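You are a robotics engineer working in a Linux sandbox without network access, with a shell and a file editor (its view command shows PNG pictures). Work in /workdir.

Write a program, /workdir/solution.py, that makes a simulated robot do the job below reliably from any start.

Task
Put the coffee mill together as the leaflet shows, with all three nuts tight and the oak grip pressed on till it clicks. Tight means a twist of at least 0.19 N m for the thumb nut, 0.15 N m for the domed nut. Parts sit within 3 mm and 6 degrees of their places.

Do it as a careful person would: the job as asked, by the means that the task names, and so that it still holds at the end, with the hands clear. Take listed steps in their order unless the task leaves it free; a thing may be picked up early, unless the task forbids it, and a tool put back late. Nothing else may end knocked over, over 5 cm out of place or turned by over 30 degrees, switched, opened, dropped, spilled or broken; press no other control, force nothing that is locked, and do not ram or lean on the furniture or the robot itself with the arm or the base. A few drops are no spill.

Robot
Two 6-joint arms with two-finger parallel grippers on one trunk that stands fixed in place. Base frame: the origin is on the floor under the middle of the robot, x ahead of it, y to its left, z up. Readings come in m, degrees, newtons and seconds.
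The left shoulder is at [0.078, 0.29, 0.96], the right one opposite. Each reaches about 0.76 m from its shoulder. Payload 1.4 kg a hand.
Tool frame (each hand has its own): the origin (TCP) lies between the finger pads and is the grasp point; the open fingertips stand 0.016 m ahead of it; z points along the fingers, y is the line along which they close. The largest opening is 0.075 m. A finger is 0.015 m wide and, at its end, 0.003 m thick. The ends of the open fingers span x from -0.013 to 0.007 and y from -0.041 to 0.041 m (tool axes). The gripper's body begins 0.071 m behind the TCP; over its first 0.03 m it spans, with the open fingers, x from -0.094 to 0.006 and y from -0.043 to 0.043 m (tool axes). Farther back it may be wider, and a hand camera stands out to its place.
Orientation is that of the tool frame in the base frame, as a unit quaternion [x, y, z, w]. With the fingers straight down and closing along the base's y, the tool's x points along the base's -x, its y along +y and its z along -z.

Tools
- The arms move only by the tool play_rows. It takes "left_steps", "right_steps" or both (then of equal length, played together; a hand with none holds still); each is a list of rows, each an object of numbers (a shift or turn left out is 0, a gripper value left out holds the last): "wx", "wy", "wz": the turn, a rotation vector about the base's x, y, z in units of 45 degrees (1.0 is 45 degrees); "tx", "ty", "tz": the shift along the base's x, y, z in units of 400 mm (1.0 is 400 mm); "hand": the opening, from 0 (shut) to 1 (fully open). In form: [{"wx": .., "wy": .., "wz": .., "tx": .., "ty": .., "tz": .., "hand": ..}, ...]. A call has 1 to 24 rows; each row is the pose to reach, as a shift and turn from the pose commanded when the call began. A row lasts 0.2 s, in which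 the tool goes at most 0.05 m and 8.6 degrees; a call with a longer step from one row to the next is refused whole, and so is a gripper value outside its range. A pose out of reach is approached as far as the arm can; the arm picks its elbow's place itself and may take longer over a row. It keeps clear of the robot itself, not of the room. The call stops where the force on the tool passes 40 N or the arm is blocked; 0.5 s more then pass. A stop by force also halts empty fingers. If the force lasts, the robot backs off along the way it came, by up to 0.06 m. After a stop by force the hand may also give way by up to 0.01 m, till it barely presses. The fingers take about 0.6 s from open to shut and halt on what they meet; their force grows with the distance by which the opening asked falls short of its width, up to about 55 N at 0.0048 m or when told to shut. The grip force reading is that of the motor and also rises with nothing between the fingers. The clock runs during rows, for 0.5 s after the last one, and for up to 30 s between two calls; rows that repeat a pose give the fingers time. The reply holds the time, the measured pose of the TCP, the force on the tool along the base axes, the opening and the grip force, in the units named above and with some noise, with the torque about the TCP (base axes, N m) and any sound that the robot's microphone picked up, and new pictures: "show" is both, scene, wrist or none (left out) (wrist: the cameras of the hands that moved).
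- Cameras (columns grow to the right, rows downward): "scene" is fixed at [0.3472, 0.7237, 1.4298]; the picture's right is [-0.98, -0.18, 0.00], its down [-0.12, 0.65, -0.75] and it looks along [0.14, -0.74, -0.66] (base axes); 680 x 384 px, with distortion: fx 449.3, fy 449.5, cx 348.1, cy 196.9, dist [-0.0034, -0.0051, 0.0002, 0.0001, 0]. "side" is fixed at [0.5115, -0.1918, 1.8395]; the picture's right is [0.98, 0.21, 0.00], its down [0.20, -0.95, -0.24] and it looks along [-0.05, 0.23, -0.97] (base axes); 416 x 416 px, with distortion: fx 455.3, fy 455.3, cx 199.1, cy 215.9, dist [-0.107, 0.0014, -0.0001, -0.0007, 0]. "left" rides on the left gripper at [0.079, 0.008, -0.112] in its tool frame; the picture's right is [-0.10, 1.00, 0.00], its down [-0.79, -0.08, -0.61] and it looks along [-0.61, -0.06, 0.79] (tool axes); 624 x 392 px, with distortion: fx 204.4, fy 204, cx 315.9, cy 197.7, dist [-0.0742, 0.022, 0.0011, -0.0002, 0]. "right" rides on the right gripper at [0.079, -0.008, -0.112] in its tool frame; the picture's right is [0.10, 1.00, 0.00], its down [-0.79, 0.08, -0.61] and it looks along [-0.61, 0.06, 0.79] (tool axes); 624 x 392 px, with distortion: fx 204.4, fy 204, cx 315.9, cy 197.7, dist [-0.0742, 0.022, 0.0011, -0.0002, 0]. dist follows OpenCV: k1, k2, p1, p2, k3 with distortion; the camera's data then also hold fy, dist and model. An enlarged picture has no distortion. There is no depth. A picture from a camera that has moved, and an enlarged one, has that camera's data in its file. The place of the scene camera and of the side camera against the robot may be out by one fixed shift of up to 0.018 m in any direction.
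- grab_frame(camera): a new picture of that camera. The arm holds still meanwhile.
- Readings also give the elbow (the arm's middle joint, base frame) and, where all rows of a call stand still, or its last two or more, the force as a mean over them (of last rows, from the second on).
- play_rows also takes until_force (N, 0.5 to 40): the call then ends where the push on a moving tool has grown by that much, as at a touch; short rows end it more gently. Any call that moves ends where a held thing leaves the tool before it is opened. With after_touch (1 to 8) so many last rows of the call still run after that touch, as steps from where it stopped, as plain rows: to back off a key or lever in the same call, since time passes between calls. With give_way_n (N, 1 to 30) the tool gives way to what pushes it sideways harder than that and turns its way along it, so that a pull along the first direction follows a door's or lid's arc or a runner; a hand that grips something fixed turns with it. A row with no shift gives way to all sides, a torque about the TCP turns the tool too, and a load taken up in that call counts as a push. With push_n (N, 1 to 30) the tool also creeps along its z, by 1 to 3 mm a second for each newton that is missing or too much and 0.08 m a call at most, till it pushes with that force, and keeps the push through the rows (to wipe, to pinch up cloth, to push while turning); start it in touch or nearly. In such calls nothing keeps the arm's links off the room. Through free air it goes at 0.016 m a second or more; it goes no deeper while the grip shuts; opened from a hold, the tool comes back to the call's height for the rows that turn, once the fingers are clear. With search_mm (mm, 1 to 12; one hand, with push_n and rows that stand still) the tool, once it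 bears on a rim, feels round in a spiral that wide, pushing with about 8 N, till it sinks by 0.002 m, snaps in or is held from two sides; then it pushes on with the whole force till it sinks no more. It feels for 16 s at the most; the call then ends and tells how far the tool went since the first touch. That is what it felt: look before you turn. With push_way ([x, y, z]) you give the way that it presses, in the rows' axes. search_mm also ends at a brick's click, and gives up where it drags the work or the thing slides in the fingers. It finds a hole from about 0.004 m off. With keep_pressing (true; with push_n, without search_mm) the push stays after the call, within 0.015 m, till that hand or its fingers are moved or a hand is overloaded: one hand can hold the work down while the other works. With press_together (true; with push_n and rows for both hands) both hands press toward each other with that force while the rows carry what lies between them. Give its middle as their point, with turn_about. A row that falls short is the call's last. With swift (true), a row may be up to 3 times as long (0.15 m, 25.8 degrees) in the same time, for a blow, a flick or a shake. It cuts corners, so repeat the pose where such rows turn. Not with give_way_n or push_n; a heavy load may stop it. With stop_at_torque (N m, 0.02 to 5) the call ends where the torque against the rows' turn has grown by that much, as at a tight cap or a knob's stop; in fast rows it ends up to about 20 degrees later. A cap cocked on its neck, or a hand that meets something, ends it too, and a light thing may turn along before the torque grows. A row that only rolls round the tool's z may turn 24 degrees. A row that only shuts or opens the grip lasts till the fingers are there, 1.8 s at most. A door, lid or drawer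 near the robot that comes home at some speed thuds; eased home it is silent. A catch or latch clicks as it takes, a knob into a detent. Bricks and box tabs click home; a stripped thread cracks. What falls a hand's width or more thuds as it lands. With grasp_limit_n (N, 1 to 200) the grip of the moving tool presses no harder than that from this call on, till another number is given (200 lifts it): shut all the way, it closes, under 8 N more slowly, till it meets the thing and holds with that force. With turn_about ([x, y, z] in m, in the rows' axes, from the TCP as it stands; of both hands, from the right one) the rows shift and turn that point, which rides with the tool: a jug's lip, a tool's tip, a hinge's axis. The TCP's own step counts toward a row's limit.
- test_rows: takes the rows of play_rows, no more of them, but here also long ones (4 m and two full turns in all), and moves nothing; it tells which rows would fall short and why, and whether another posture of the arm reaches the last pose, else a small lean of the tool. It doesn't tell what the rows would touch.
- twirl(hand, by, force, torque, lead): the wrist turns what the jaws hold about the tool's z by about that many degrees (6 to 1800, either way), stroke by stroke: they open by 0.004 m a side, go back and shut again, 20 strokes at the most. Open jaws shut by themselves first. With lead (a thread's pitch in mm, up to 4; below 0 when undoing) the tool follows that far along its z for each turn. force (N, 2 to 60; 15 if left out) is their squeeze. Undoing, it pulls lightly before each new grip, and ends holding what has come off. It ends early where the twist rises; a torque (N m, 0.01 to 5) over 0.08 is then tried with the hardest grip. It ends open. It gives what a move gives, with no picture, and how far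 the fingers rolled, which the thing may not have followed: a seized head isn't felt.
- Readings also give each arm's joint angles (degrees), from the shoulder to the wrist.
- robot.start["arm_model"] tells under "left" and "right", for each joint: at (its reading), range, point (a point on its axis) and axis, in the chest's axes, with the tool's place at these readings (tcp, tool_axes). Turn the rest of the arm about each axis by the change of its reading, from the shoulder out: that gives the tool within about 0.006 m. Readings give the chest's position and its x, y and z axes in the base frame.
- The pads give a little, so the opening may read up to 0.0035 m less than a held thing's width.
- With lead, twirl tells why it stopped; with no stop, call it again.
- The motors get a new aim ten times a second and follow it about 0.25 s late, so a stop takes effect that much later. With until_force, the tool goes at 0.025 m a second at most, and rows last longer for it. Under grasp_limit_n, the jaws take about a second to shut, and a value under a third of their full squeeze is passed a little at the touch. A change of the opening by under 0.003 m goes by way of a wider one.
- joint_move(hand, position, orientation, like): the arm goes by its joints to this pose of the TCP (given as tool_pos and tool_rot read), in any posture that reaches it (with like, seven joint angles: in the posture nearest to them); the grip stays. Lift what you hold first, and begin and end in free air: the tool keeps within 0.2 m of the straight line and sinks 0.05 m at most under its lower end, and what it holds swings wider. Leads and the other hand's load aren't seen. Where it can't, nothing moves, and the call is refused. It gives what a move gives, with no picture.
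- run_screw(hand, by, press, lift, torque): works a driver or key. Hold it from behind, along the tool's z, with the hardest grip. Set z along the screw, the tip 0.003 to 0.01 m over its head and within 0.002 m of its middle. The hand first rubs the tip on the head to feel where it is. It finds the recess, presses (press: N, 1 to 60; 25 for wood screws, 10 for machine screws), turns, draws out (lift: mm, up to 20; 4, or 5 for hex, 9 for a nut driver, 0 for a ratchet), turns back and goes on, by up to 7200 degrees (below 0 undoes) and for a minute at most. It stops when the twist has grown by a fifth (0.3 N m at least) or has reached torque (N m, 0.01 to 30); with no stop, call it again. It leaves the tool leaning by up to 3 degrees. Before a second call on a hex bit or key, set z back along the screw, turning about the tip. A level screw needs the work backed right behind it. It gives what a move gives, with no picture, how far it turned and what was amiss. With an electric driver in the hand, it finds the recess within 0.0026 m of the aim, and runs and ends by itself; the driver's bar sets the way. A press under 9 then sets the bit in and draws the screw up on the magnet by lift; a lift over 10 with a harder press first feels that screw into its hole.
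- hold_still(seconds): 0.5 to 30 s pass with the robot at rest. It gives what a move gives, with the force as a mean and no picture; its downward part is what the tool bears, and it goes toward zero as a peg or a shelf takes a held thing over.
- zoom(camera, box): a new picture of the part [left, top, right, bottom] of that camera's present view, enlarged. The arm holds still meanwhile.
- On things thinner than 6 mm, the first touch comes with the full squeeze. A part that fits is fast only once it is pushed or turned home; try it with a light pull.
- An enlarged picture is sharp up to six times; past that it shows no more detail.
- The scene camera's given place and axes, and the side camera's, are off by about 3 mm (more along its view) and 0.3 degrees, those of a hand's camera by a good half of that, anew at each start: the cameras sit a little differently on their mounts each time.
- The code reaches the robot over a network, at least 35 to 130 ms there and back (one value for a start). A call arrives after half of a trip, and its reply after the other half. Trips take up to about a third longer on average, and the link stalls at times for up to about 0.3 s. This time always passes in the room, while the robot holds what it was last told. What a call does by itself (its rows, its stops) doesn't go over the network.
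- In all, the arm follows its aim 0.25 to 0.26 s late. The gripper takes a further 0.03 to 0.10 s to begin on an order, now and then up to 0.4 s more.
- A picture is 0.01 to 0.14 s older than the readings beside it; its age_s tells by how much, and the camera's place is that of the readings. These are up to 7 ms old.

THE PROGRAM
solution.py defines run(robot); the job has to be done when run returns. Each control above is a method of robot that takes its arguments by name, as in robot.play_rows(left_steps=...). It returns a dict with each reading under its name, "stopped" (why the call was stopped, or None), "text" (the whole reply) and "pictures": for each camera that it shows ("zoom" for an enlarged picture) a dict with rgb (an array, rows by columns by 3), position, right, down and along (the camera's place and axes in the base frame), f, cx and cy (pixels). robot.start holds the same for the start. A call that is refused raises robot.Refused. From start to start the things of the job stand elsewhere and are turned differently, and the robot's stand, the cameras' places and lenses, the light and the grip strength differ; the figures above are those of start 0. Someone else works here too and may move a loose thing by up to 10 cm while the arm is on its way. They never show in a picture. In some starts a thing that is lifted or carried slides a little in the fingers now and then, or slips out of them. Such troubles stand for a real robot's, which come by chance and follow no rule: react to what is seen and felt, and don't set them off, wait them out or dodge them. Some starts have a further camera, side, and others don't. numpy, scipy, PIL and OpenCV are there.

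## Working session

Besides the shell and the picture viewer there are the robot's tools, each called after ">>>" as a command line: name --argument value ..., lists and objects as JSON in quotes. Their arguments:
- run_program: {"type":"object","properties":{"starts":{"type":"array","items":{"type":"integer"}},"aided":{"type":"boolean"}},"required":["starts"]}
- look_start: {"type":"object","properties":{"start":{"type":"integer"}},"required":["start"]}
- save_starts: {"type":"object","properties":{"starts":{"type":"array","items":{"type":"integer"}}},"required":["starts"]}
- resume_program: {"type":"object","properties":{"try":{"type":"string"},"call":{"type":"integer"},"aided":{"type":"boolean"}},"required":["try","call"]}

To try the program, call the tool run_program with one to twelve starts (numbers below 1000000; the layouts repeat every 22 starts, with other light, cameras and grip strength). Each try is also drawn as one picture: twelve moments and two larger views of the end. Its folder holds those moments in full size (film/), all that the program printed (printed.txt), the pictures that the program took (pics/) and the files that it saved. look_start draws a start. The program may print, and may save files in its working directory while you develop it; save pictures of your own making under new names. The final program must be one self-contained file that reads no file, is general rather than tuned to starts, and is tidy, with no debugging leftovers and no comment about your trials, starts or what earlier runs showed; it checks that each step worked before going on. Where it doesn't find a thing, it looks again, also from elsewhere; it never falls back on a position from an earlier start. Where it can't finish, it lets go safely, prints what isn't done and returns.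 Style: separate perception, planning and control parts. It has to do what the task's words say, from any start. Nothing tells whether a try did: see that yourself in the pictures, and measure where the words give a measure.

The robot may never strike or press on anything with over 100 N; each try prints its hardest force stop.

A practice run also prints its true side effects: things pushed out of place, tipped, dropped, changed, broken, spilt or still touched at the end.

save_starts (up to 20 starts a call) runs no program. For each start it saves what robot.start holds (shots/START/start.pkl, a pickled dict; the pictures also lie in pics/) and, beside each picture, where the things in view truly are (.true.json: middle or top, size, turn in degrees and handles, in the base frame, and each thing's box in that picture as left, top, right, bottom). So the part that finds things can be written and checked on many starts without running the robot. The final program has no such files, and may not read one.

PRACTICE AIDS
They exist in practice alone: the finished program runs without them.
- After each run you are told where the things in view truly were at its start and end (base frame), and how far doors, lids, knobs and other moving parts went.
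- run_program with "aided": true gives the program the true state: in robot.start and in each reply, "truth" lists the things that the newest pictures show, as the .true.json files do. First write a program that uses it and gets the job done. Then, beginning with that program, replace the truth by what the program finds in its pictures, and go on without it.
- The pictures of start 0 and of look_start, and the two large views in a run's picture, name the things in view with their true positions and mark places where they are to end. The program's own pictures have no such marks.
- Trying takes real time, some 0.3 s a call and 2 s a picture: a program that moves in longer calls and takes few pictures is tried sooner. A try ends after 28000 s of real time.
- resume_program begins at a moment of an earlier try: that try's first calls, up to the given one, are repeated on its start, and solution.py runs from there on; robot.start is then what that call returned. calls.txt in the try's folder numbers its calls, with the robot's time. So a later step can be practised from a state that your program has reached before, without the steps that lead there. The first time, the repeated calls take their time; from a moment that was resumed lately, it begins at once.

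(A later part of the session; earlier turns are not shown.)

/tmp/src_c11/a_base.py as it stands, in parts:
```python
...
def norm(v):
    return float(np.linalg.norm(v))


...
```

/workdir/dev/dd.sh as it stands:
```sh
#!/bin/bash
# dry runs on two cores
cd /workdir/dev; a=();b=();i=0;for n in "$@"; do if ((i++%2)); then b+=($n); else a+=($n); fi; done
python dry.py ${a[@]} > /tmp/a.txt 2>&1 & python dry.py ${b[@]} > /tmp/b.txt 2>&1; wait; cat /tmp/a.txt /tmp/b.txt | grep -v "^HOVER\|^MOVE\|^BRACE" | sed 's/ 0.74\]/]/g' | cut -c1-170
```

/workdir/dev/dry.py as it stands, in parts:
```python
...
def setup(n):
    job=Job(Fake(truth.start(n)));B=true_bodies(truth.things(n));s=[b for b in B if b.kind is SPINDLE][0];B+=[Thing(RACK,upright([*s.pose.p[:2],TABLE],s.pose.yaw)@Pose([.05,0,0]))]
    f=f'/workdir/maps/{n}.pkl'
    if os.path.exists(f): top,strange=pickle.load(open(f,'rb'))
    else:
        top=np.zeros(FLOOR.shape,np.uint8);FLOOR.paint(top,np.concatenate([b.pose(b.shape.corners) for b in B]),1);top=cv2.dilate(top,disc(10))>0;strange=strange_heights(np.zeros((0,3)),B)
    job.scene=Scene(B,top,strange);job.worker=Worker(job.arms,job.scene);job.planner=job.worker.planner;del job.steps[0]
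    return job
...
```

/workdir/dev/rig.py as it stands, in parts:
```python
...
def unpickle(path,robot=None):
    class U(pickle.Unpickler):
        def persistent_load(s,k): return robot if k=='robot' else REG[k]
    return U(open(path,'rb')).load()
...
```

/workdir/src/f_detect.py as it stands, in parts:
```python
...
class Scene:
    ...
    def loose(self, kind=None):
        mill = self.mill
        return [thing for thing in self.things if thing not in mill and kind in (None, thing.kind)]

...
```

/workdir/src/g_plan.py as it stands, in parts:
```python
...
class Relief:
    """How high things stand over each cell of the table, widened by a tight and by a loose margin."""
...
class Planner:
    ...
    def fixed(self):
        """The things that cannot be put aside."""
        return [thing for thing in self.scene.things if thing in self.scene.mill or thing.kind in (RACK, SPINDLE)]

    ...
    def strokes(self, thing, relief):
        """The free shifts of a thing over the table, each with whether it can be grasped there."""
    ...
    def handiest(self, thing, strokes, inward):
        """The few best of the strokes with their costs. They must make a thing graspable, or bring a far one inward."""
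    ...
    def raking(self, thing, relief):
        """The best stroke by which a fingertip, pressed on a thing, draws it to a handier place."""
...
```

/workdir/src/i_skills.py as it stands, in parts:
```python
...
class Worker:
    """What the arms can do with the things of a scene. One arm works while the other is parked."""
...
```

```bash
cd /workdir; sed -n 1,300p src/g_plan.py
```

```text
from f_detect import *


# ======================================================================================
# Planning
# ======================================================================================

SPARE = 12 * MM
NEVER = np.inf
PARK = (-35, -5, 88, 82, 0, 0)


@cache
def hand_skin(opening_mm):
    parts = [*gripper(Pose(), opening_mm * MM), Body(CAMERA, Pose())]
    return np.concatenate([body.pose(body.shape.skin) for body in parts])


class Relief:
    """How high things stand over each cell of the table, widened by a tight and by a loose margin."""

    def __init__(self, scene, bodies):
        self.heights = raise_heights(scene.strange.copy(), bodies)
        self.tight, self.loose = cv2.dilate(self.heights, disc(1)), cv2.dilate(self.heights, disc(5))

    def room(self, points):
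        """The least height of the points above the tight relief, and above what the loose one adds to the table."""
        cells = FLOOR.index(points)
        loose = self.loose[cells]
        return (points[:, 2] - self.tight[cells]).min(), np.where(loose > TABLE + MM, points[:, 2] - loose, 1).min()

    def heightened(self, rise):
        """The same with everything on the table taller by the rise."""
        other = copy(self)
        other.tight, other.loose = (heights + rise * (heights > TABLE + MM) for heights in (self.tight, self.loose))
        return other

    def hides(self, point, eye):
        ray = np.linspace(point, eye, 30)
        return (ray[:, 2] < self.heights[FLOOR.index(ray)]).any()


def limbs(arm, q):
    """Points along the underside of the forearm and the wrist."""
    _, points, axes = arm.model.chain(q + arm.calibration.bend(q))
    line = np.concatenate([np.linspace(points[2], points[3], 16), np.linspace(points[3], points[4], 6)])
    return arm.calibration.foot(np.concatenate([line + k * axes[2] - 0.045 * UP for k in (-0.035, -0.012, 0.012, 0.035)]))


def figure(arm, q, opening_mm):
    """Points over an arm's hand, and along the middle of its links."""
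    joints = arm.model.chain(q)[1][1:5]
    return KDTree(arm.calibration.tool(q)(hand_skin(opening_mm)[::2])), KDTree(np.linspace(joints[:-1], joints[1:], 12).reshape(-1, 3))


def apart(one, other):
    """Whether two such figures keep clear of each other."""
    return not any(a.count_neighbors(b, least) for (a, b), least in zip(product(one, other), (0.025, 0.065, 0.065, 0.115)))


def posture(arm, tool):
    """The joints for a tool pose and the cost of that posture."""
    q = arm.calibration.joints(tool)
    if q is None:
        return None, NEVER
    margin = np.minimum(q - arm.model.low, arm.model.high - q).min() / DEG
    if margin < 2.5 or q[2] < 19 * DEG:
        return None, NEVER
    return q, 0.4 * np.exp(-margin / 4) + max(0.0, 1 - q[2] / (55 * DEG)) ** 2 * 4 + 0.03 * q[5] ** 2


def rate(arm, tool, opening, relief, shifts=()):
    """The cost of having the hand at a pose, from which it must also reach by the shifts."""
    q, cost = posture(arm, tool)
    for shift in shifts:
        if cost < NEVER:
            cost += 0.5 * posture(arm, tool.moved(shift))[1]
    if cost == NEVER:
        return NEVER
    tight, loose = relief.room(np.r_[tool(hand_skin(round(opening / MM))), limbs(arm, q)])
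    return NEVER if tight < MM else cost + 0.8 * np.clip(1 - loose / (8 * MM), 0, 1)


def standoff(body, tool):
    """The shift back along the fingers that takes them clear above a body."""
    rise = body.pose(body.shape.corners)[:, 2].max() - tool([0, 0, 0.017])[2] + 0.018
    return -tool.R[:, 2] * np.clip(rise / max(-tool.R[2, 2], 0.5), 0.04, 0.1)


def clasps(thing):
    """Rough grasps across a thing that is off its foot, with the fingers closing level where it is narrowest."""
    grasps, azimuths = [], np.arange(0, 180, 3)
    skin = thing.pose(thing.shape.skin) / MM
    for middle, depth in product(thing.pose(thing.kind.middles) / MM if thing.kind.upset(thing.pose) else (), (8, 1)):
        low = max(middle[2] - depth, TABLE / MM + 2.5)
        turned = [(skin[skin[:, 2] > low] - middle) @ rot_z(azimuth * DEG) for azimuth in azimuths]
        spans = np.array([np.percentile(np.r_[0, points[np.abs(points[:, 0]) < 8, 1]], (0, 100)) for points in turned])
        widths = np.ptp(spans, axis=1)
        for k in [widths.argmin()] if thing.kind.turns > 2 else range(widths.argmin() % 10, len(azimuths), 10):
            if widths[k] < widths.min() + 1 < 62:
                x, y, _ = middle + spans[k].mean() * heading((azimuths[k] + 90) * DEG)
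                grasps += pinches((x, y, low), widths[k], azimuths[k] + np.array(ALONG), (-40, -20, 0, 20, 40, 50), cost=0.8 - depth / 20)
    return [Grasp(thing.pose.inv() @ grasp.tool, grasp.width, grasp.cost, rough=True) for grasp in grasps]


def lifted(arm, q, level, skin):
    """Joints on the way from q until the skin lies above the level: straight up, then by shoulder and elbow."""
    path, tool = [q], arm.calibration.tool(q)
    straight = True
    while arm.calibration.tool(path[-1])(skin)[:, 2].min() < level and len(path) < 40:
        higher = posture(arm, tool.moved(UP * 0.015 * len(path)))[0] if straight else None
        straight = higher is not None and higher[2] > 32 * DEG
        rearing = np.clip(np.array([-15, 70]) * DEG - path[-1][1:3], -2.5 * DEG, 1.5 * DEG)
        path.append(higher if straight else path[-1] + np.r_[0, rearing, 0, 0, 0])
    return path


def route(arm, goal, opening, relief, load, least):
    """Joints on a low way that takes the hand, and the load's points in its frame, clear over everything."""
    skin = hand_skin(round(opening / MM))
    skin = skin if load is None else np.r_[skin, load]
    for level in TABLE + np.arange(least, 0.34, 0.03):
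        up, down = lifted(arm, arm.q, level, skin), lifted(arm, goal, level, skin)
        across = arm.between(up[-1], down[-1], 0.012)
        for i, q in enumerate(across):
            tight, loose = relief.room(np.r_[arm.calibration.tool(q)(skin), limbs(arm, q)])
            if min(tight, loose) < (0.014 if 0 < i < len(across) - 2 else 0.006):
                break
        else:
            return up[:0:-2][::-1] + down[:0:-2] + [goal]
    raise Trouble("the arm finds no free way")


def turning(foot, azimuth):
    """The tool's pose round a nut with its foot there."""
    return Pose(foot + 0.0195 * UP, tool_turn(azimuth))


def azimuth_of(tool):
    return np.arctan2(*-tool.R[1::-1, 0])


def longest_run(flags):
    """The slice of the longest unbroken row of true flags."""
    runs = ndimage.find_objects(ndimage.label(flags)[0])
    return max((run for run, in runs), key=lambda run: run.stop - run.start, default=slice(0, 0))


class Move:
    """An arm takes a thing by a grasp at one of its like poses and brings it to an end pose.

    With a grasp of no width, it draws the thing there under a fingertip."""

    def __init__(self, cost=NEVER, arm=None, thing=None, grasp=None, start=None, end=None):
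        self.cost, self.arm, self.thing, self.grasp, self.start, self.end = cost, arm, thing, grasp, start, end


def cheapest(moves):
    return min((move for move in moves if move.cost < NEVER), key=lambda move: move.cost, default=Move())


class Planner:
    """Chooses arms, grasps and places."""

    LANE, TAKEN = 1, 2
    DRAWER_OUT, DRAWER_IN = Pose([0, -0.1855, LEDGE * MM]), Pose([0, -0.102, LEDGE * MM])

    def __init__(self, scene, arms):
        self.scene, self.arms = scene, arms
        self.shunned, self.site = [], None
        self.reserved = np.zeros(FLOOR.shape, np.uint8)

    def relief(self, *left_out):
        return Relief(self.scene, self.scene.without(*left_out))

    def fixed(self):
        """The things that cannot be put aside."""
        return [thing for thing in self.scene.things if thing in self.scene.mill or thing.kind in (RACK, SPINDLE)]

    def box_site(self):
        return self.site or self.scene.box.pose

    def seat_of(self, thing):
        return next(seat for seat in SEATS if seat.kind is thing.kind and seat not in self.scene.seated)

    def later(self, thing, crowded):
        """The relief when a thing's turn comes, with or without the loose parts that are still there then."""
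        turn = max(k for k, seat in enumerate(SEATS) if seat.kind is thing.kind)
        fitted = [seat for seat in SEATS[:turn] if seat.kind is not thing.kind]
        mill = [Body(BOX.shape, self.box_site())] + [Body(seat.kind.shape, self.box_site() @ seat.pose) for seat in fitted]
        left = [other for other in self.scene.loose() if other is not thing and all(other.kind is not seat.kind for seat in fitted)]
        return Relief(self.scene, mill + [other for other in left if crowded or other.kind in (RACK, SPINDLE)])

    def dislike(self, arm, tool):
        """How often an arm has failed near this pose."""
        return sum(other is arm and norm(tool.p - pose.p) < 0.02 and np.abs(tool.R - pose.R).max() < 0.2 for other, pose in self.shunned)

    def taking(self, arm, thing, grasp, pose, relief):
        """The best of the like poses at which to take or leave a thing that stands at the pose."""
        moves, most_slant = [], 0.3 if thing.kind is HOPPER or thing.kind.turns == Kind.ROUND and not grasp.rough else 0.55
        for like in thing.kind.alike(pose):
            tool = like @ grasp.tool
            slant = max(abs(tool.R[2, 1]) - (0.55 if thing.kind is HOPPER else 0.13), 0)
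            if tool.R[2, 2] < -0.4 and slant < most_slant:
                shifts = standoff(Body(thing.shape, pose), tool), 0.03 * UP
                cost = rate(arm, tool, grasp.width + SPARE, relief, shifts) + 1.2 * (1 + tool.R[2, 2]) + 4 * slant
                if cost < NEVER:
                    blind = relief.hides(pose(thing.shape.centre), tool(arm.calibration.given_mount.p) + shifts[0] / 2)
                    moves.append(Move(cost + grasp.cost + blind + self.dislike(arm, tool), arm, thing, grasp, like))
        return cheapest(moves)

    def takings(self, thing, relief):
        if any(0.007 < other.pose.p[2] - thing.pose.p[2] < 0.03 and norm((other.centre - thing.centre)[:2]) < thing.shape.radius
               for other in self.scene.loose() if other.shape.radius < 0.025 > thing.shape.radius - 0.01):
            return []
        moves = [self.taking(arm, thing, grasp, thing.pose, relief) for grasp in thing.kind.grasps + clasps(thing) for arm in self.arms]
        return sorted((move for move in moves if move.cost < NEVER), key=lambda move: move.cost)

    def places(self, seat, box):
        """The upright like poses of a seat. The crank goes on as the spindle's square stands."""
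        if seat.kind is CRANK and SEATS[2] in self.scene.seated:
            return SPINDLE.alike(box @ seat.pose @ upright((0, 0, 0), (self.scene.box.pose.inv() @ self.scene.first(SPINDLE).pose).yaw))
        return seat.kind.alike(box @ seat.pose)[:seat.kind.turns]

    def seating(self, arm, grasp, seat, relief, box):
        """The best of the like poses at which to leave a part in its seat."""
        if seat.kind is DRAWER:
            tool = box @ self.DRAWER_IN @ grasp.tool
            out = box.R @ (self.DRAWER_OUT.p - self.DRAWER_IN.p)
            cost = rate(arm, tool, grasp.width + 8 * MM, relief, [-0.05 * tool.R[:, 2], out + 0.03 * UP])
            if cost < NEVER:
                cost += rate(arm, tool.moved(out), grasp.width, relief) / 2 + 3 * (1 + tool.R[2, 2]) + self.dislike(arm, tool)
            return Move(cost, arm, grasp=grasp, end=box @ self.DRAWER_IN)
        moves = []
        for like in self.places(seat, box):
            tool = like.moved((seat.rest - seat.pose.p[2]) * UP) @ grasp.tool
            if tool.R[2, 2] > -0.4:
                continue
            rise = (seat.over + 0.014 - seat.rest) * UP
            cost = rate(arm, tool, grasp.width + 8 * MM, relief, [rise, standoff(Body(seat.kind.shape, like), tool)])
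            moves.append(Move(2 * cost + 3 * (1 + tool.R[2, 2]) + self.dislike(arm, tool), arm, grasp=grasp, end=like))
        return cheapest(moves)

    def seatings(self, seat, relief, box=None):
        moves = [self.seating(arm, grasp, seat, relief, box or self.scene.box.pose)
                 for arm in self.arms for grasp in seat.kind.grasps if not grasp.rough]
        return sorted((move for move in moves if move.cost < NEVER), key=lambda move: move.cost)

    def direct(self, thing, pose, seatings, relief):
        """The best move that brings a thing from the pose into its seat without putting it down."""
        best = Move()
        for seating in seatings:
            if seating.cost >= best.cost:
                break
            move = self.taking(seating.arm, thing, seating.grasp, pose, relief)
            move.cost, move.end = move.cost + seating.cost, seating.end
            best = cheapest([best, move])
        return best

    def space(self, relief, reserved=0):
        """How far each cell lies from anything that stands on the table, from its edge, or from reserved cells."""
        free = self.scene.top & (relief.heights < TABLE + MM) & (reserved == 0)
        return cv2.distanceTransform(free.astype(np.uint8), cv2.DIST_L2, 5) * FLOOR.cell

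    def spots(self, thing, rests, relief, reserved, toward):
        """Free places on the table for a thing, the handiest first: the poses that it may have at each."""
        space = self.space(relief, reserved)
        edge = cv2.distanceTransform(self.scene.top.astype(np.uint8), cv2.DIST_L2, 5) * FLOOR.cell
        half = np.ptp(rests[-1](thing.shape.corners), axis=0)[:2] / 2
        rows, columns = np.mgrid[:FLOOR.shape[0]:8, :FLOOR.shape[1]:8].reshape(2, -1)
        places, gap = FLOOR.place(rows, columns), space[rows, columns] - half.min()
        away = np.linalg.norm(places - toward.model.base[:2], axis=1)
        liking = (np.abs(away - 0.36) / 0.1 + np.linalg.norm(places - thing.pose.p[:2], axis=1) / 0.25
                  + np.exp(-(gap - half.max() + half.min()) / 0.03) + 3 * np.exp(-(edge[rows, columns] - half.min()) / 0.04))
        chosen = []
        for i in np.argsort(liking):
            if gap[i] < 0.012 or places[i, 0] < 0.2 or any(norm(places[i] - other) < 0.04 for other in chosen):
                continue
            poses = [upright([*places[i], TABLE], yaw) @ rest for rest in rests
                     for yaw in np.arange(0, 2 * np.pi / (1 if rest.tilt else thing.kind.turns) - 1e-6, np.pi / 6)]
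            poses = [pose for pose in poses if space[FLOOR.index(pose(thing.shape.skin[::3]))].min() > 0.01]
            if poses:
                chosen.append(places[i])
                yield poses

    def onward(self, thing, pose, seatings, later):
        """The cost of seating a thing from a pose; where that takes further moves, a guess."""
        cost = self.direct(thing, pose, seatings[:12], later).cost
        if pose.tilt < 0.1 or thing.kind is SPINDLE:
            return min(cost, 8 + 10 * norm(pose.p[:2] - seatings[0].arm.model.base[:2]))
        raising = [grasp for grasp in thing.kind.grasps if grasp.tool.R[2, 2] < -0.6]
        return min(cost, 20, 12 + cheapest(self.taking(arm, thing, grasp, pose, later) for arm in self.arms for grasp in raising).cost)

    def staging(self, thing, takings, relief, reserved=0, drop=2 * MM):
        """The best move that puts a thing down elsewhere, counting the cost of seating it from there."""
        if not takings:
            return Move()
        later = self.later(thing, True)
        seatings = self.seatings(self.seat_of(thing), self.later(thing, False), self.box_site()) or takings
        standing, *fallen = thing.kind.rests
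```

```bash
cd /workdir; sed -n 300,583p src/g_plan.py
```

```text
        standing, *fallen = thing.kind.rests
        rests = fallen if thing.kind is SPINDLE else [standing] + (fallen + thing.kind.poises) * thing.kind.upset(thing.pose)
        rests = [rest for rest in rests if any((like @ taking.grasp.tool).R[2, 2] < -0.4 for taking in takings for like in thing.kind.alike(rest))]
        best, tried = Move(), 0
        reserved = (reserved | self.reserved) & (self.TAKEN if thing.kind is DRAWER else self.TAKEN | self.LANE)
        for poses in islice(self.spots(thing, rests, relief, reserved, seatings[0].arm), 60 * bool(rests)):
            for pose in poses:
                first = Move()
                for taking in takings:
                    if taking.cost < first.cost:
                        leaving = self.taking(taking.arm, thing, taking.grasp, pose.moved(drop * UP), relief)
                        first = cheapest([first, Move(taking.cost + leaving.cost, taking.arm, thing, taking.grasp, taking.start, leaving.start)])
                if first.cost < best.cost:
                    onward = self.onward(thing, pose, seatings, later)
                    idle = onward > 8 and first.arm.load is None and norm(pose(thing.shape.centre) - thing.centre) < 0.04
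                    first.cost += NEVER if idle else onward
                    best = cheapest([best, first])
            tried += best.cost < NEVER
            if tried > (3 if best.cost < 8 else 12):
                break
        return best

    def strokes(self, thing, relief):
        """The free shifts of a thing over the table, each with whether it can be grasped there."""
        skin, strokes = thing.pose(thing.shape.skin[::2]), []
        space = cv2.distanceTransform((relief.heights < skin[:, 2].min() + MM).astype(np.uint8), cv2.DIST_L2, 5) * FLOOR.cell
        for way, length in product(np.arange(0, 360, 15) * DEG, (0.03, 0.055, 0.08)):
            shift = length * heading(way)
            if min(space[FLOOR.index(skin + share * shift)].min() for share in (0.3, 0.6, 1)) > 0.003:
                strokes.append((shift, any(self.taking(arm, thing, grasp, thing.pose.moved(shift), relief).cost < 4
                                           for grasp in thing.kind.grasps for arm in self.arms)))
        return strokes

    def handiest(self, thing, strokes, inward):
        """The few best of the strokes with their costs. They must make a thing graspable, or bring a far one inward."""
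        options = []
        for shift, graspable in strokes:
            askew = np.arccos(np.clip(unit(shift) @ unit(inward), -1, 1))
            if graspable or askew < 48 * DEG and norm(inward) > 0.55:
                off = 1 - self.scene.top[FLOOR.index(thing.pose(thing.shape.skin) + shift)].mean()
                options.append((2.5 - 20 * max(shift @ unit(inward), 0) + min(2 * askew ** 2, 1.5) + 3 * off - 0.7 * graspable, shift))
        return sorted(options, key=lambda option: option[0])[:10]

    @staticmethod
    def bearings(thing, hold, shift):
        """Where a fingertip may bear on a thing to shift it, with the costs: behind its edge or, if it is light, on its top."""
        along, across, up = ((thing.pose(thing.shape.skin) - hold) @ rot_z(np.arctan2(-shift[1], -shift[0]))).T
        edge = along[(np.abs(across) < 0.007) & (up > -0.005)].max(initial=0)
        return [(hold - (edge + 0.007) * unit(shift), 0)] + [(hold, 1)] * (thing.kind not in HOLDS)

    def raking(self, thing, relief):
        """The best stroke by which a fingertip, pressed on a thing, draws it to a handier place."""
        top = thing.pose(thing.shape.skin)[:, 2].max()
        holds = thing.pose(np.array(HOLDS[thing.kind]) * MM) if thing.kind in HOLDS else [[*thing.centre[:2], top]]
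        tips = np.array([(x, y, 0.016) for x in (-0.007, 0.0055) for y in (-0.003, 0.003)])
        best, strokes, relief = Move(), self.strokes(thing, relief), relief.heightened(0.01)
        for arm, hold in product(self.arms, np.array(holds)):
            inward = (arm.model.base - hold) * [1, 1, 0]
            out = np.arctan2(*-inward[1::-1])
            for cost, shift in self.handiest(thing, strokes, inward):
                for (point, dislike), aside, lean, roll in product(self.bearings(thing, hold, shift), (0, -12, 12, -24, 24),
                                                                   range(30, 73, 4), (-100, -75, 75, 100)):
                    total = cost + dislike + (lean + abs(aside)) * DEG + 3 * norm(inward)
                    if total < best.cost:
                        R = tool_turn(out + aside * DEG, lean * DEG) @ rot_z(roll * DEG)
                        tool = Pose(point - R @ tips[(tips @ R[2]).argmin()], R)
                        total += self.dislike(arm, tool) + rate(arm, tool, 0, relief, [0.025 * UP, 0.003 * heading(out)]) / 2
                        if total < best.cost and all(rate(arm, tool.moved(share * shift), 0, relief) < NEVER for share in (1, 0.5)):
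                            best = Move(total, arm, thing, Grasp(thing.pose.inv() @ tool, 0), thing.pose, thing.pose.moved(shift))
        return best

    def shifting(self, thing, relief, reserved=0):
        """The best move that carries a thing to a handier place."""
        takings = self.takings(thing, relief)
        moves = (self.staging(thing, takings, relief, reserved, drop) for drop in (0.002, 0.008)[:1 + thing.kind.upset(thing.pose)])
        return next((move for move in moves if move.arm), Move())

    def setting_down(self, arm):
        """The best way to be rid of what an arm holds."""
        held = Move(0, arm, arm.load, Grasp(arm.hold.inv(), arm.opening + MM, rough=True))
        moves = (self.staging(arm.load, [held], self.relief(arm.load), drop=drop) for drop in (0.002, 0.008, 0.02))
        return next((move for move in moves if move.arm), Move())

    def trace(self, move):
        """The cells that the hand needs low over the table to start a move, and that a drawn thing passes."""
        cells = np.zeros(FLOOR.shape, np.uint8)
        for pose in (move.start, move.end) if move.grasp.width == 0 else (move.start,):
            points = (pose @ move.grasp.tool)(hand_skin(round((move.grasp.width + SPARE) / MM)))
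            cells[FLOOR.index(points[points[:, 2] < TABLE + 0.052])] = self.TAKEN
            FLOOR.paint(cells, np.r_[move.start(move.thing.shape.corners), pose(move.thing.shape.corners)], self.TAKEN)
        return cv2.dilate(cells, disc(4))

    def next_move(self, seat):
        """The move that brings a part nearer to this seat, and whether it ends there."""
        things = self.scene.loose(seat.kind)
        seatings = self.seatings(seat, self.relief(*things))
        if not seatings:
            raise Trouble(f"no arm reaches the place of the {seat.kind.name}")
        reliefs = [self.relief(thing) for thing in things]
        move = cheapest(self.direct(thing, thing.pose, seatings, relief) for thing, relief in zip(things, reliefs))
        if move.cost > seatings[0].cost + (NEVER if move.arm and seat.kind is SPINDLE else 2.5):
            other = cheapest(self.shifting(thing, relief) for thing, relief in zip(things, reliefs))
            if other.cost + 1.5 < move.cost:
                return other, False
        return move, True

    def lookout(self, arm, busy):
        """Joints from which an arm's camera sees the mill from the side, clear of the busy arm."""
        mill = self.scene.box.pose.p
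        taken = np.linspace(busy.model.base, mill, 10)
        best = NEVER, None
        for azimuth in range(PARK[0], 51, 5):
            wrist = arm.model.chain(arm.station([azimuth, *PARK[1:]]))[1][4] - 0.04 * UP
            facing = np.arctan2(*(mill - wrist)[1::-1])
            apart = np.linalg.norm((taken - wrist)[:, :2], axis=1)
            for aside in range(-30, 31, 15):
                q, cost = posture(arm, Pose(wrist, tool_turn(facing + aside * DEG, 48 * DEG)) @ Pose(arm.model.TOOL))
                cost += abs(aside) / 60 + abs(apart[-1] - 0.48) / 0.05 + max(0.0, 0.33 - apart.min()) / 0.01
                best = min(best, (cost, q), key=lambda option: option[0])
        return best[1]

    def lift_off(self, thing):
        """The shifts that raise a thing from the table, and first draw it out if it lies under the chest."""
        skin = thing.pose(thing.shape.skin)
        short = CHEST.shape.corners[:, 0].max() + 0.012 - skin[:, 0].min()
        if short < 0:
            return [0.03 * UP]
        taken = Relief(self.scene, self.scene.without(thing)).heights > np.maximum(self.scene.strange, TABLE + MM)
        space = cv2.distanceTransform((~taken).astype(np.uint8), cv2.DIST_L2, 5) * FLOOR.cell
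        shifts = [heading(a) * short / np.cos(a) + 0.003 * UP for a in np.arange(-70, 71, 10) * DEG]
        shift = max(shifts, key=lambda shift: min(space[FLOOR.index(skin + shift)].min(), 0.01) - 0.03 * norm(shift))
        return [0.003 * UP, shift, shift + 0.03 * UP]

    def pushing(self, box, relief, way=0.05):
        """The best way to push the drawer home with shut fingers."""
        home = box @ SEATS[0].pose
        out = box.R @ [0, -way, 0]
        return cheapest(Move(rate(arm, home @ push.tool, 0, relief, [out, out + 0.05 * UP]) + 2 * (1 + push.tool.R[2, 2]), arm, grasp=push)
                        for arm in self.arms for push in DRAWER_PUSHES)

    def stroke(self, nut, relief):
        """The arm and the widest range of azimuths through which it can turn a nut at this pose."""
        options = []
        for arm in self.arms:
            azimuths = np.arctan2(*(nut.p - arm.model.base)[1::-1]) + np.arange(100, -101, -10) * DEG
            free = [rate(arm, turning(nut.p, azimuth), 0.034, relief, [0.002 * UP]) < 3 for azimuth in azimuths]
            options.append((arm, azimuths[longest_run(free)]))
        return max(options, key=lambda option: len(option[1]))

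    @staticmethod
    def over_nut(arm, nut, azimuths):
        """The tool's pose clear above a nut, at the azimuth that suits the arm best."""
        tools = [turning(nut.pose.p + (2 * nut.shape.centre[2] + 0.006) * UP, azimuth) for azimuth in azimuths]
        return min(tools, key=lambda tool: posture(arm, tool)[1])

    def bracing(self, arm, turner, azimuths):
        """Where an arm's shut fingers bar the crank's way, and the azimuths that this leaves to the hand on the domed nut."""
        box, crank = self.scene.box.pose, self.scene.first(CRANK)
        relief, posts = self.relief(crank), []
        home = np.arctan2(*(arm.model.base - box.p)[1::-1])
        for way, aside, lean, roll in np.array([*product(range(-60, 61, 20), (-40, -20, 0, 20, 40), (40, 52, 64, 76), (-90, -60, 0, 60, 90))]) * DEG:
            tips = box([0, 0, SHOULDER * MM - 0.004]) + 0.072 * heading(home + way)
            tool = Pose(tips, tool_turn(home + way + np.pi + aside, lean) @ rot_z(roll)) @ Pose([0, 0, -0.016])
            cost = rate(arm, tool, 0, relief, [-0.06 * tool.R[:, 2]]) + 2 * self.dislike(arm, tool)
            posts.append(Move(cost + 0.5 * abs(aside) + 0.5 * np.cos(lean) + (way + aside) ** 2, arm, end=tool))
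        swept = [figure(turner, turner.calibration.joints(turning(box([0, 0, SPINDLE_TIP * MM - 0.01]), azimuth)), 36) for azimuth in azimuths]
        best, left = Move(), []
        for post in sorted(posts, key=lambda post: post.cost):
            if post.cost >= best.cost:
                break
            q, back = (arm.calibration.joints(post.end.moved(-way * post.end.R[:, 2])) for way in (0, 0.06))
            points = np.r_[post.end(hand_skin(0)[::3]), limbs(arm, q)]
            low = crank.pose.local(points[points[:, 2] < box.p[2] + 0.23])
            if np.linalg.norm(low[:, :2] - np.clip(low[:, :2], 0, [0.097, 0]), axis=1).min() < 0.02:
                continue
            holder = figure(arm, q, 0)
            run = longest_run([apart(holder, other) for other in swept])
            post.cost += (len(azimuths) - len(azimuths[run])) / 5
            if len(azimuths[run]) > 7 and post.cost < best.cost and all(
                    apart(figure(arm, passed, 0), swept[(run.start + run.stop) // 2]) for passed in arm.between(arm.q, back, 0.05)):
                best, left = post, azimuths[run]
        return best, left

    def dragging(self, goal, others):
        """The best grasp by which to slide the box to the goal from among other things."""
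        box, moves = self.scene.box, []
        bare = Relief(self.scene, [thing for thing in self.scene.things if thing.kind in (RACK, SPINDLE)])
        relief = Relief(self.scene, others + [Body(STUD_PAIR, box.pose)])
        step = box.pose.step_to(goal)
        for arm in self.arms:
            for grasp in BOX.grasps:
                move = self.taking(arm, box, grasp, box.pose, relief)
                for share in (0.25, 0.5, 0.75, 1.0):
                    if move.cost < NEVER:
                        tool = box.pose.nudged(step * share) @ grasp.tool
                        move.cost += rate(arm, tool, grasp.width + SPARE, bare, [-0.04 * tool.R[:, 2]]) / 4
                move.end = goal
                moves.append(move)
        return cheapest(moves)

    def slide(self, goal):
        """The poses that the box passes on its way to the goal."""
        start = self.scene.box.pose
        step = start.step_to(goal)
        return [start.nudged(step * share) for share in np.linspace(0, 1, 2 + int(abs(step[5]) / 0.2 + norm(step[:3]) / 0.03))]

    def swept(self, goal, grid=FLOOR):
        """The cells that the box takes on its way to the goal, and the lane that its drawer then needs."""
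        cells, poses = np.zeros(grid.shape, np.uint8), self.slide(goal)
        for k, pose in enumerate(poses):
            margin = 0.079 + 0.012 * (k > 0 and norm(poses[0].step_to(goal)) > 0.01)
            grid.paint(cells, pose([(x, y, 0) for x in (-margin, margin) for y in (-margin, margin)]), self.TAKEN)
        grid.paint(cells, goal([(x, y, 0) for x in (-0.062, 0.062) for y in (-0.225, 0)]), self.LANE)
        return cells

    def passes(self, goal, points):
        """Whether the box gets to the goal, and its drawer into it, clear of the points."""
        gaps = [np.abs(pose.local(points)[:, :2]).max(1).min() for pose in self.slide(goal)]
        lane = np.abs(goal.local(points)[:, :2] - [0, -0.11]) < [0.066, 0.12]
        return min(gaps) > min(gaps[0] - MM, 0.095) and not lane.all(1).any()

    def in_the_way(self, cells, grid=FLOOR):
        return [thing for thing in self.scene.loose() if cells[grid.index(thing.pose(thing.shape.skin[::3]))].any()]

    def workable(self, goal):
        """The cost of fitting the drawer and turning the nuts with the box at the goal."""
        fixed = [thing for thing in self.scene.loose() if thing.kind is RACK] + [Body(BOX.shape, goal)]
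        relief = Relief(self.scene, fixed)
        cost = cheapest(self.seatings(SEATS[0], relief, goal)).cost + self.pushing(goal, relief).cost
        if cost < NEVER:
            relief = Relief(self.scene, fixed + [Body(SPINDLE.shape, goal @ SEATS[2].pose)])
            for seat in SEATS:
                if seat.kind in (NUT, DOME):
                    span = len(self.stroke(goal @ seat.pose.moved(0.008 * UP), relief)[1])
                    cost += NEVER if span < 11 else (21 - span) / 15
        return cost

    def clearing(self, goal):
        """The cost of getting the drawer out of the box's way to the goal."""
        cells, drawers = self.swept(goal) & self.TAKEN, self.scene.loose(DRAWER)
        if not drawers or drawers[0] not in self.in_the_way(cells):
            return 0.0
        self.site, relief = goal, self.relief(*drawers)
        move = self.shifting(drawers[0], relief, cells)
        self.site = None
        return min(move.cost, 20) / 5

    def work_place(self):
        """The move that slides the box to where the arms can work on it, past as few parts as may be."""
        scene, start = self.scene, self.scene.box.pose
        coarse = Grid(FLOOR.low, FLOOR.high, 4 * FLOOR.cell)
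        high = (Relief(scene, scene.loose(RACK)).heights > TABLE + MM).astype(np.uint8)
        held = np.pad(FLOOR.place(*np.nonzero(high - cv2.erode(high, disc(1)))), ((0, 0), (0, 1)), constant_values=TABLE)
        off = ~scene.top[::4, ::4]
        bases = np.array([arm.model.base[:2] for arm in self.arms])
        places = [start.p[:2]] + [(x, y) for x in np.arange(0.26, 0.47, 0.02) for y in np.arange(-0.36, 0.37, 0.03)]
        options = []
        for place in places:
            near, far = np.sort(np.linalg.norm(bases - place, axis=1))
            if 0.29 < near < 0.4 and far < 0.68:
                for turn in np.arange(-180, 180, 15) * DEG:
                    goal = upright([*place, TABLE], start.yaw + turn)
                    cells = self.swept(goal, coarse)
                    foot = coarse.index(goal([(x, y, 0) for x in (-0.07, 0, 0.07) for y in (-0.07, 0, 0.07)]))
                    if not off[foot].any() and off[cells == self.TAKEN].mean() < 0.12 and self.passes(goal, held):
                        cost = (0.5 * len(self.in_the_way(cells, coarse)) + 0.5 * abs(turn) + 3 * norm(goal.p - start.p)
                                + 6 * max(0.0, far - 0.5) + 12 * max(0.0, near - 0.36))
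                        options.append((cost, goal))
        moves = []
        for cost, goal in sorted(options, key=lambda option: option[0]):
            if cost > cheapest(moves).cost + 0.5 or len(moves) > 14:
                break
            cost += self.workable(goal)
            if cost < cheapest(moves).cost + 1.5:
                move = self.dragging(goal, self.fixed()[1:]) if norm(start.step_to(goal)) > 0.01 else Move(-0.5, end=goal)
                move.cost += cost
                if move.cost < NEVER:
                    moves.append(move)
        best = Move()
        for move in sorted(moves, key=lambda move: move.cost):
            if move.cost + 0.5 < best.cost:
                move.cost += self.clearing(move.end)
                best = cheapest([best, move])
        return best
```

```bash
cd /workdir; (time dev/dd.sh 0 1 2 3 > /tmp/dd0.txt 2>&1) 2>&1 | grep real; cat /tmp/dd0.txt | head -80
```

```text
real	1m26.096s
/workdir/src/j_job.py:180: RuntimeWarning: invalid value encountered in arccos
  log('MOVE', seat.kind.name, move.cost, move.arm.side, move.start.p, 'lean', np.arccos(-(move.end @ move.grasp.tool).R[2, 2]) / DEG)
== layout 0
work place 5.14 left [0.42 0.15] -94.00 from [0.53 0.12] -94.00
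SHIFT crank 0.61 left  [0.41 0.18] [0.39 0.46] lean 10.00 tilt 0.00
SHIFT ring burr 1.70 left  [0.35 0.13] [0.43 0.4 ] lean 0.26 tilt 0.00
SHIFT thumb nut 0.06 left  [0.4  0.04] [0.38 0.  ] lean 0.26 tilt 0.00
The mill is put together.
cpu 28 sim 610
== layout 2
work place 4.88 left [0.32 0.06] 86.00 from [0.49 0.05] 11.00
SHIFT crank 0.91 left  [ 0.29 -0.02 ] [0.41 0.43] lean 0.26 tilt 0.00
SHIFT spring 1.69 left  [0.32 0.12] [0.37 0.37] lean 0.26 tilt 0.00
SHIFT bridge 2.94 right rake [ 0.7  -0.17 ] [ 0.62 -0.17 ] lean 38.00 tilt 0.00
SHIFT spacer 2.86 left  [0.7  0.01] [0.45 0.16] lean 60.00 tilt 0.00
The mill is put together.
cpu 34 sim 636
/workdir/src/j_job.py:180: RuntimeWarning: invalid value encountered in arccos
  log('MOVE', seat.kind.name, move.cost, move.arm.side, move.start.p, 'lean', np.arccos(-(move.end @ move.grasp.tool).R[2, 2]) / DEG)
== layout 1
work place 4.34 left [0.34 0.15] 95.00 from [0.54 0.18] 95.00
SHIFT domed nut 0.10 left  [0.41 0.12] [0.38 0.47] lean 0.26 tilt 0.00
SHIFT spring 1.67 left  [0.39 0.07] [0.4  0.42] lean 0.26 tilt 0.00
The mill is put together.
cpu 29 sim 580
== layout 3
work place 3.85 left [0.4  0.24] -50.00 from [0.39 0.2 ] -50.00
SHIFT domed nut 0.08 left  [0.26 0.07] [0.4  0.42] lean 0.26 tilt 0.00
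TROUBLE the bridge is out of reach 
Stopped, as the bridge is out of reach. Not done: fit the bridge, fit the thumb nut, fit the thumb nut, fit the spring, fit the grind wheel, fit the collar, fit the crank
cpu 52 sim 202
```

```bash
cd /workdir; cat > dev/r2.py <<'EOF'
from dry import *
n=int(sys.argv[1]);job=setup(n);scene=unpickle(f'/tmp/dry{n}.pkl');job.scene=scene;job.worker=Worker(job.arms,scene);pl=job.planner=job.worker.planner
for t in scene.things: print(t.kind.name,t.pose.p.round(3),round(t.pose.yaw/DEG))
kind={k.name:k for k in KINDS}[sys.argv[2]]
for thing in scene.loose(kind):
    relief=pl.relief(thing);bare=Relief(scene,[o for o in pl.fixed() if o is not thing])
    for name,r in (('full',relief),('bare',bare)):
        st=pl.strokes(thing,r);print(name,len(st),[(s.round(3)[:2].tolist(),g) for s,g in st if g][:5])
        for arm in job.arms:
            inward=(arm.model.base-thing.centre)*[1,1,0];print(arm.side,norm(inward),[(round(c,2),s.round(3)[:2].tolist()) for c,s in pl.handiest(thing,st,inward)])
        m=pl.raking(thing,r);print(name,m.cost,m.arm and m.arm.side,m.end and m.end.p)
EOF
dev/py r2.py 3 bridge; diff <(sed -n '/def raking/,/def shifting/p' /tmp/src_c11/g_plan.py) /dev/null
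```

```text
box [0.4  0.24 0.74] -50
drawer [0.35 0.2  0.75] -50
rack [0.63 0.17 0.74] -49
hopper [0.4  0.24 0.83] 130
bridge [0.78 0.16 0.74] 42
crank [ 0.48 -0.04  0.74] 27
ring burr [0.4  0.24 0.82] -50
grind wheel [0.43 0.02 0.74] -128
spindle [0.4  0.24 0.8 ] -50
oak grip [0.52 0.12 0.74] 27
thumb nut [0.46 0.1  0.74] 27
thumb nut [0.59 0.29 0.74] 67
collar [ 0.57 -0.06  0.74] -171
domed nut [0.4  0.42 0.74] 15
spring [0.36 0.36 0.74] -61
spacer [0.36 0.28 0.83] -5
spacer [0.43 0.2  0.83] 25
full 62 []
left 0.7352584579588324 [(np.float64(1.88), [-0.057, 0.057]), (np.float64(2.16), [-0.026, 0.015]), (np.float64(2.3), [-0.039, 0.039]), (np.float64(2.31), [-0.069, -0.04]), (np.float64(2.37), [-0.029, -0.008]), (np.float64(2.69), [-0.048, -0.028]), (np.float64(2.71), [-0.021, 0.021]), (np.float64(3.07), [-0.026, -0.015])]
right 0.8566241883113037 [(np.float64(0.91), [-0.069, -0.04]), (np.float64(1.03), [-0.057, -0.057]), (np.float64(1.41), [-0.048, -0.028]), (np.float64(1.52), [-0.039, -0.039]), (np.float64(1.54), [-0.04, -0.069]), (np.float64(1.9), [-0.026, -0.015]), (np.float64(1.98), [-0.028, -0.048]), (np.float64(2.01), [-0.021, -0.021]), (np.float64(2.12), [-0.029, -0.008]), (np.float64(2.43), [-0.015, -0.026])]
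full inf None None
bare 62 []
left 0.7352584579588324 [(np.float64(1.88), [-0.057, 0.057]), (np.float64(2.16), [-0.026, 0.015]), (np.float64(2.3), [-0.039, 0.039]), (np.float64(2.31), [-0.069, -0.04]), (np.float64(2.37), [-0.029, -0.008]), (np.float64(2.69), [-0.048, -0.028]), (np.float64(2.71), [-0.021, 0.021]), (np.float64(3.07), [-0.026, -0.015])]
right 0.8566241883113037 [(np.float64(0.91), [-0.069, -0.04]), (np.float64(1.03), [-0.057, -0.057]), (np.float64(1.41), [-0.048, -0.028]), (np.float64(1.52), [-0.039, -0.039]), (np.float64(1.54), [-0.04, -0.069]), (np.float64(1.9), [-0.026, -0.015]), (np.float64(1.98), [-0.028, -0.048]), (np.float64(2.01), [-0.021, -0.021]), (np.float64(2.12), [-0.029, -0.008]), (np.float64(2.43), [-0.015, -0.026])]
bare inf None None
1,23d0
<     def raking(self, thing, relief):
<         """The best stroke by which a fingertip, pressed on a thing, draws it nearer."""
<         heights = thing.pose(thing.shape.skin)[:, 2]
<         holds = thing.pose(np.array(HOLDS[thing.kind]) * MM) if thing.kind in HOLDS else [[*thing.centre[:2], heights.max()]]
<         space = cv2.distanceTransform((relief.heights < heights.min() + MM).astype(np.uint8), cv2.DIST_L2, 5) * FLOOR.cell
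<         tips = np.array([(x, y, 0.016) for x in (-0.007, 0.0055) for y in (-0.003, 0.003)])
<         best = Move()
<         for arm, hold in product(self.arms, np.array(holds)):
<             out = np.arctan2(*(hold - arm.model.base)[1::-1])
<             shifts = self.strokes(thing, out, space)
<             for aside in np.array([0, -12, 12, -24, 24]) * DEG if shifts else ():
<                 for (point, dislike), lean, roll in product(self.bearings(thing, hold, out + aside), range(30, 73, 4), (-100, -75, 75, 100)):
<                     R = tool_turn(out + aside, lean * DEG) @ rot_z(roll * DEG)
<                     tool = Pose(point - R @ tips[(tips @ R[2]).argmin()], R)
<                     start = dislike + self.dislike(arm, tool) + lean * DEG + abs(aside) + 3 * norm(hold - arm.model.base)
<                     if start + shifts[0][0] < best.cost:
<                         start += rate(arm, tool, 0, relief, [0.025 * UP, 0.003 * heading(out)]) / 2
<                     for cost, shift in shifts:
<                         if start + cost < best.cost and all(rate(arm, tool.moved(share * shift), 0, relief) < NEVER for share in (1, 0.5)):
<                             best = Move(start + cost, arm, thing, Grasp(thing.pose.inv() @ tool, 0), thing.pose, thing.pose.moved(shift))
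<         return best
< 
<     def shifting(self, thing, relief, reserved=0):
```

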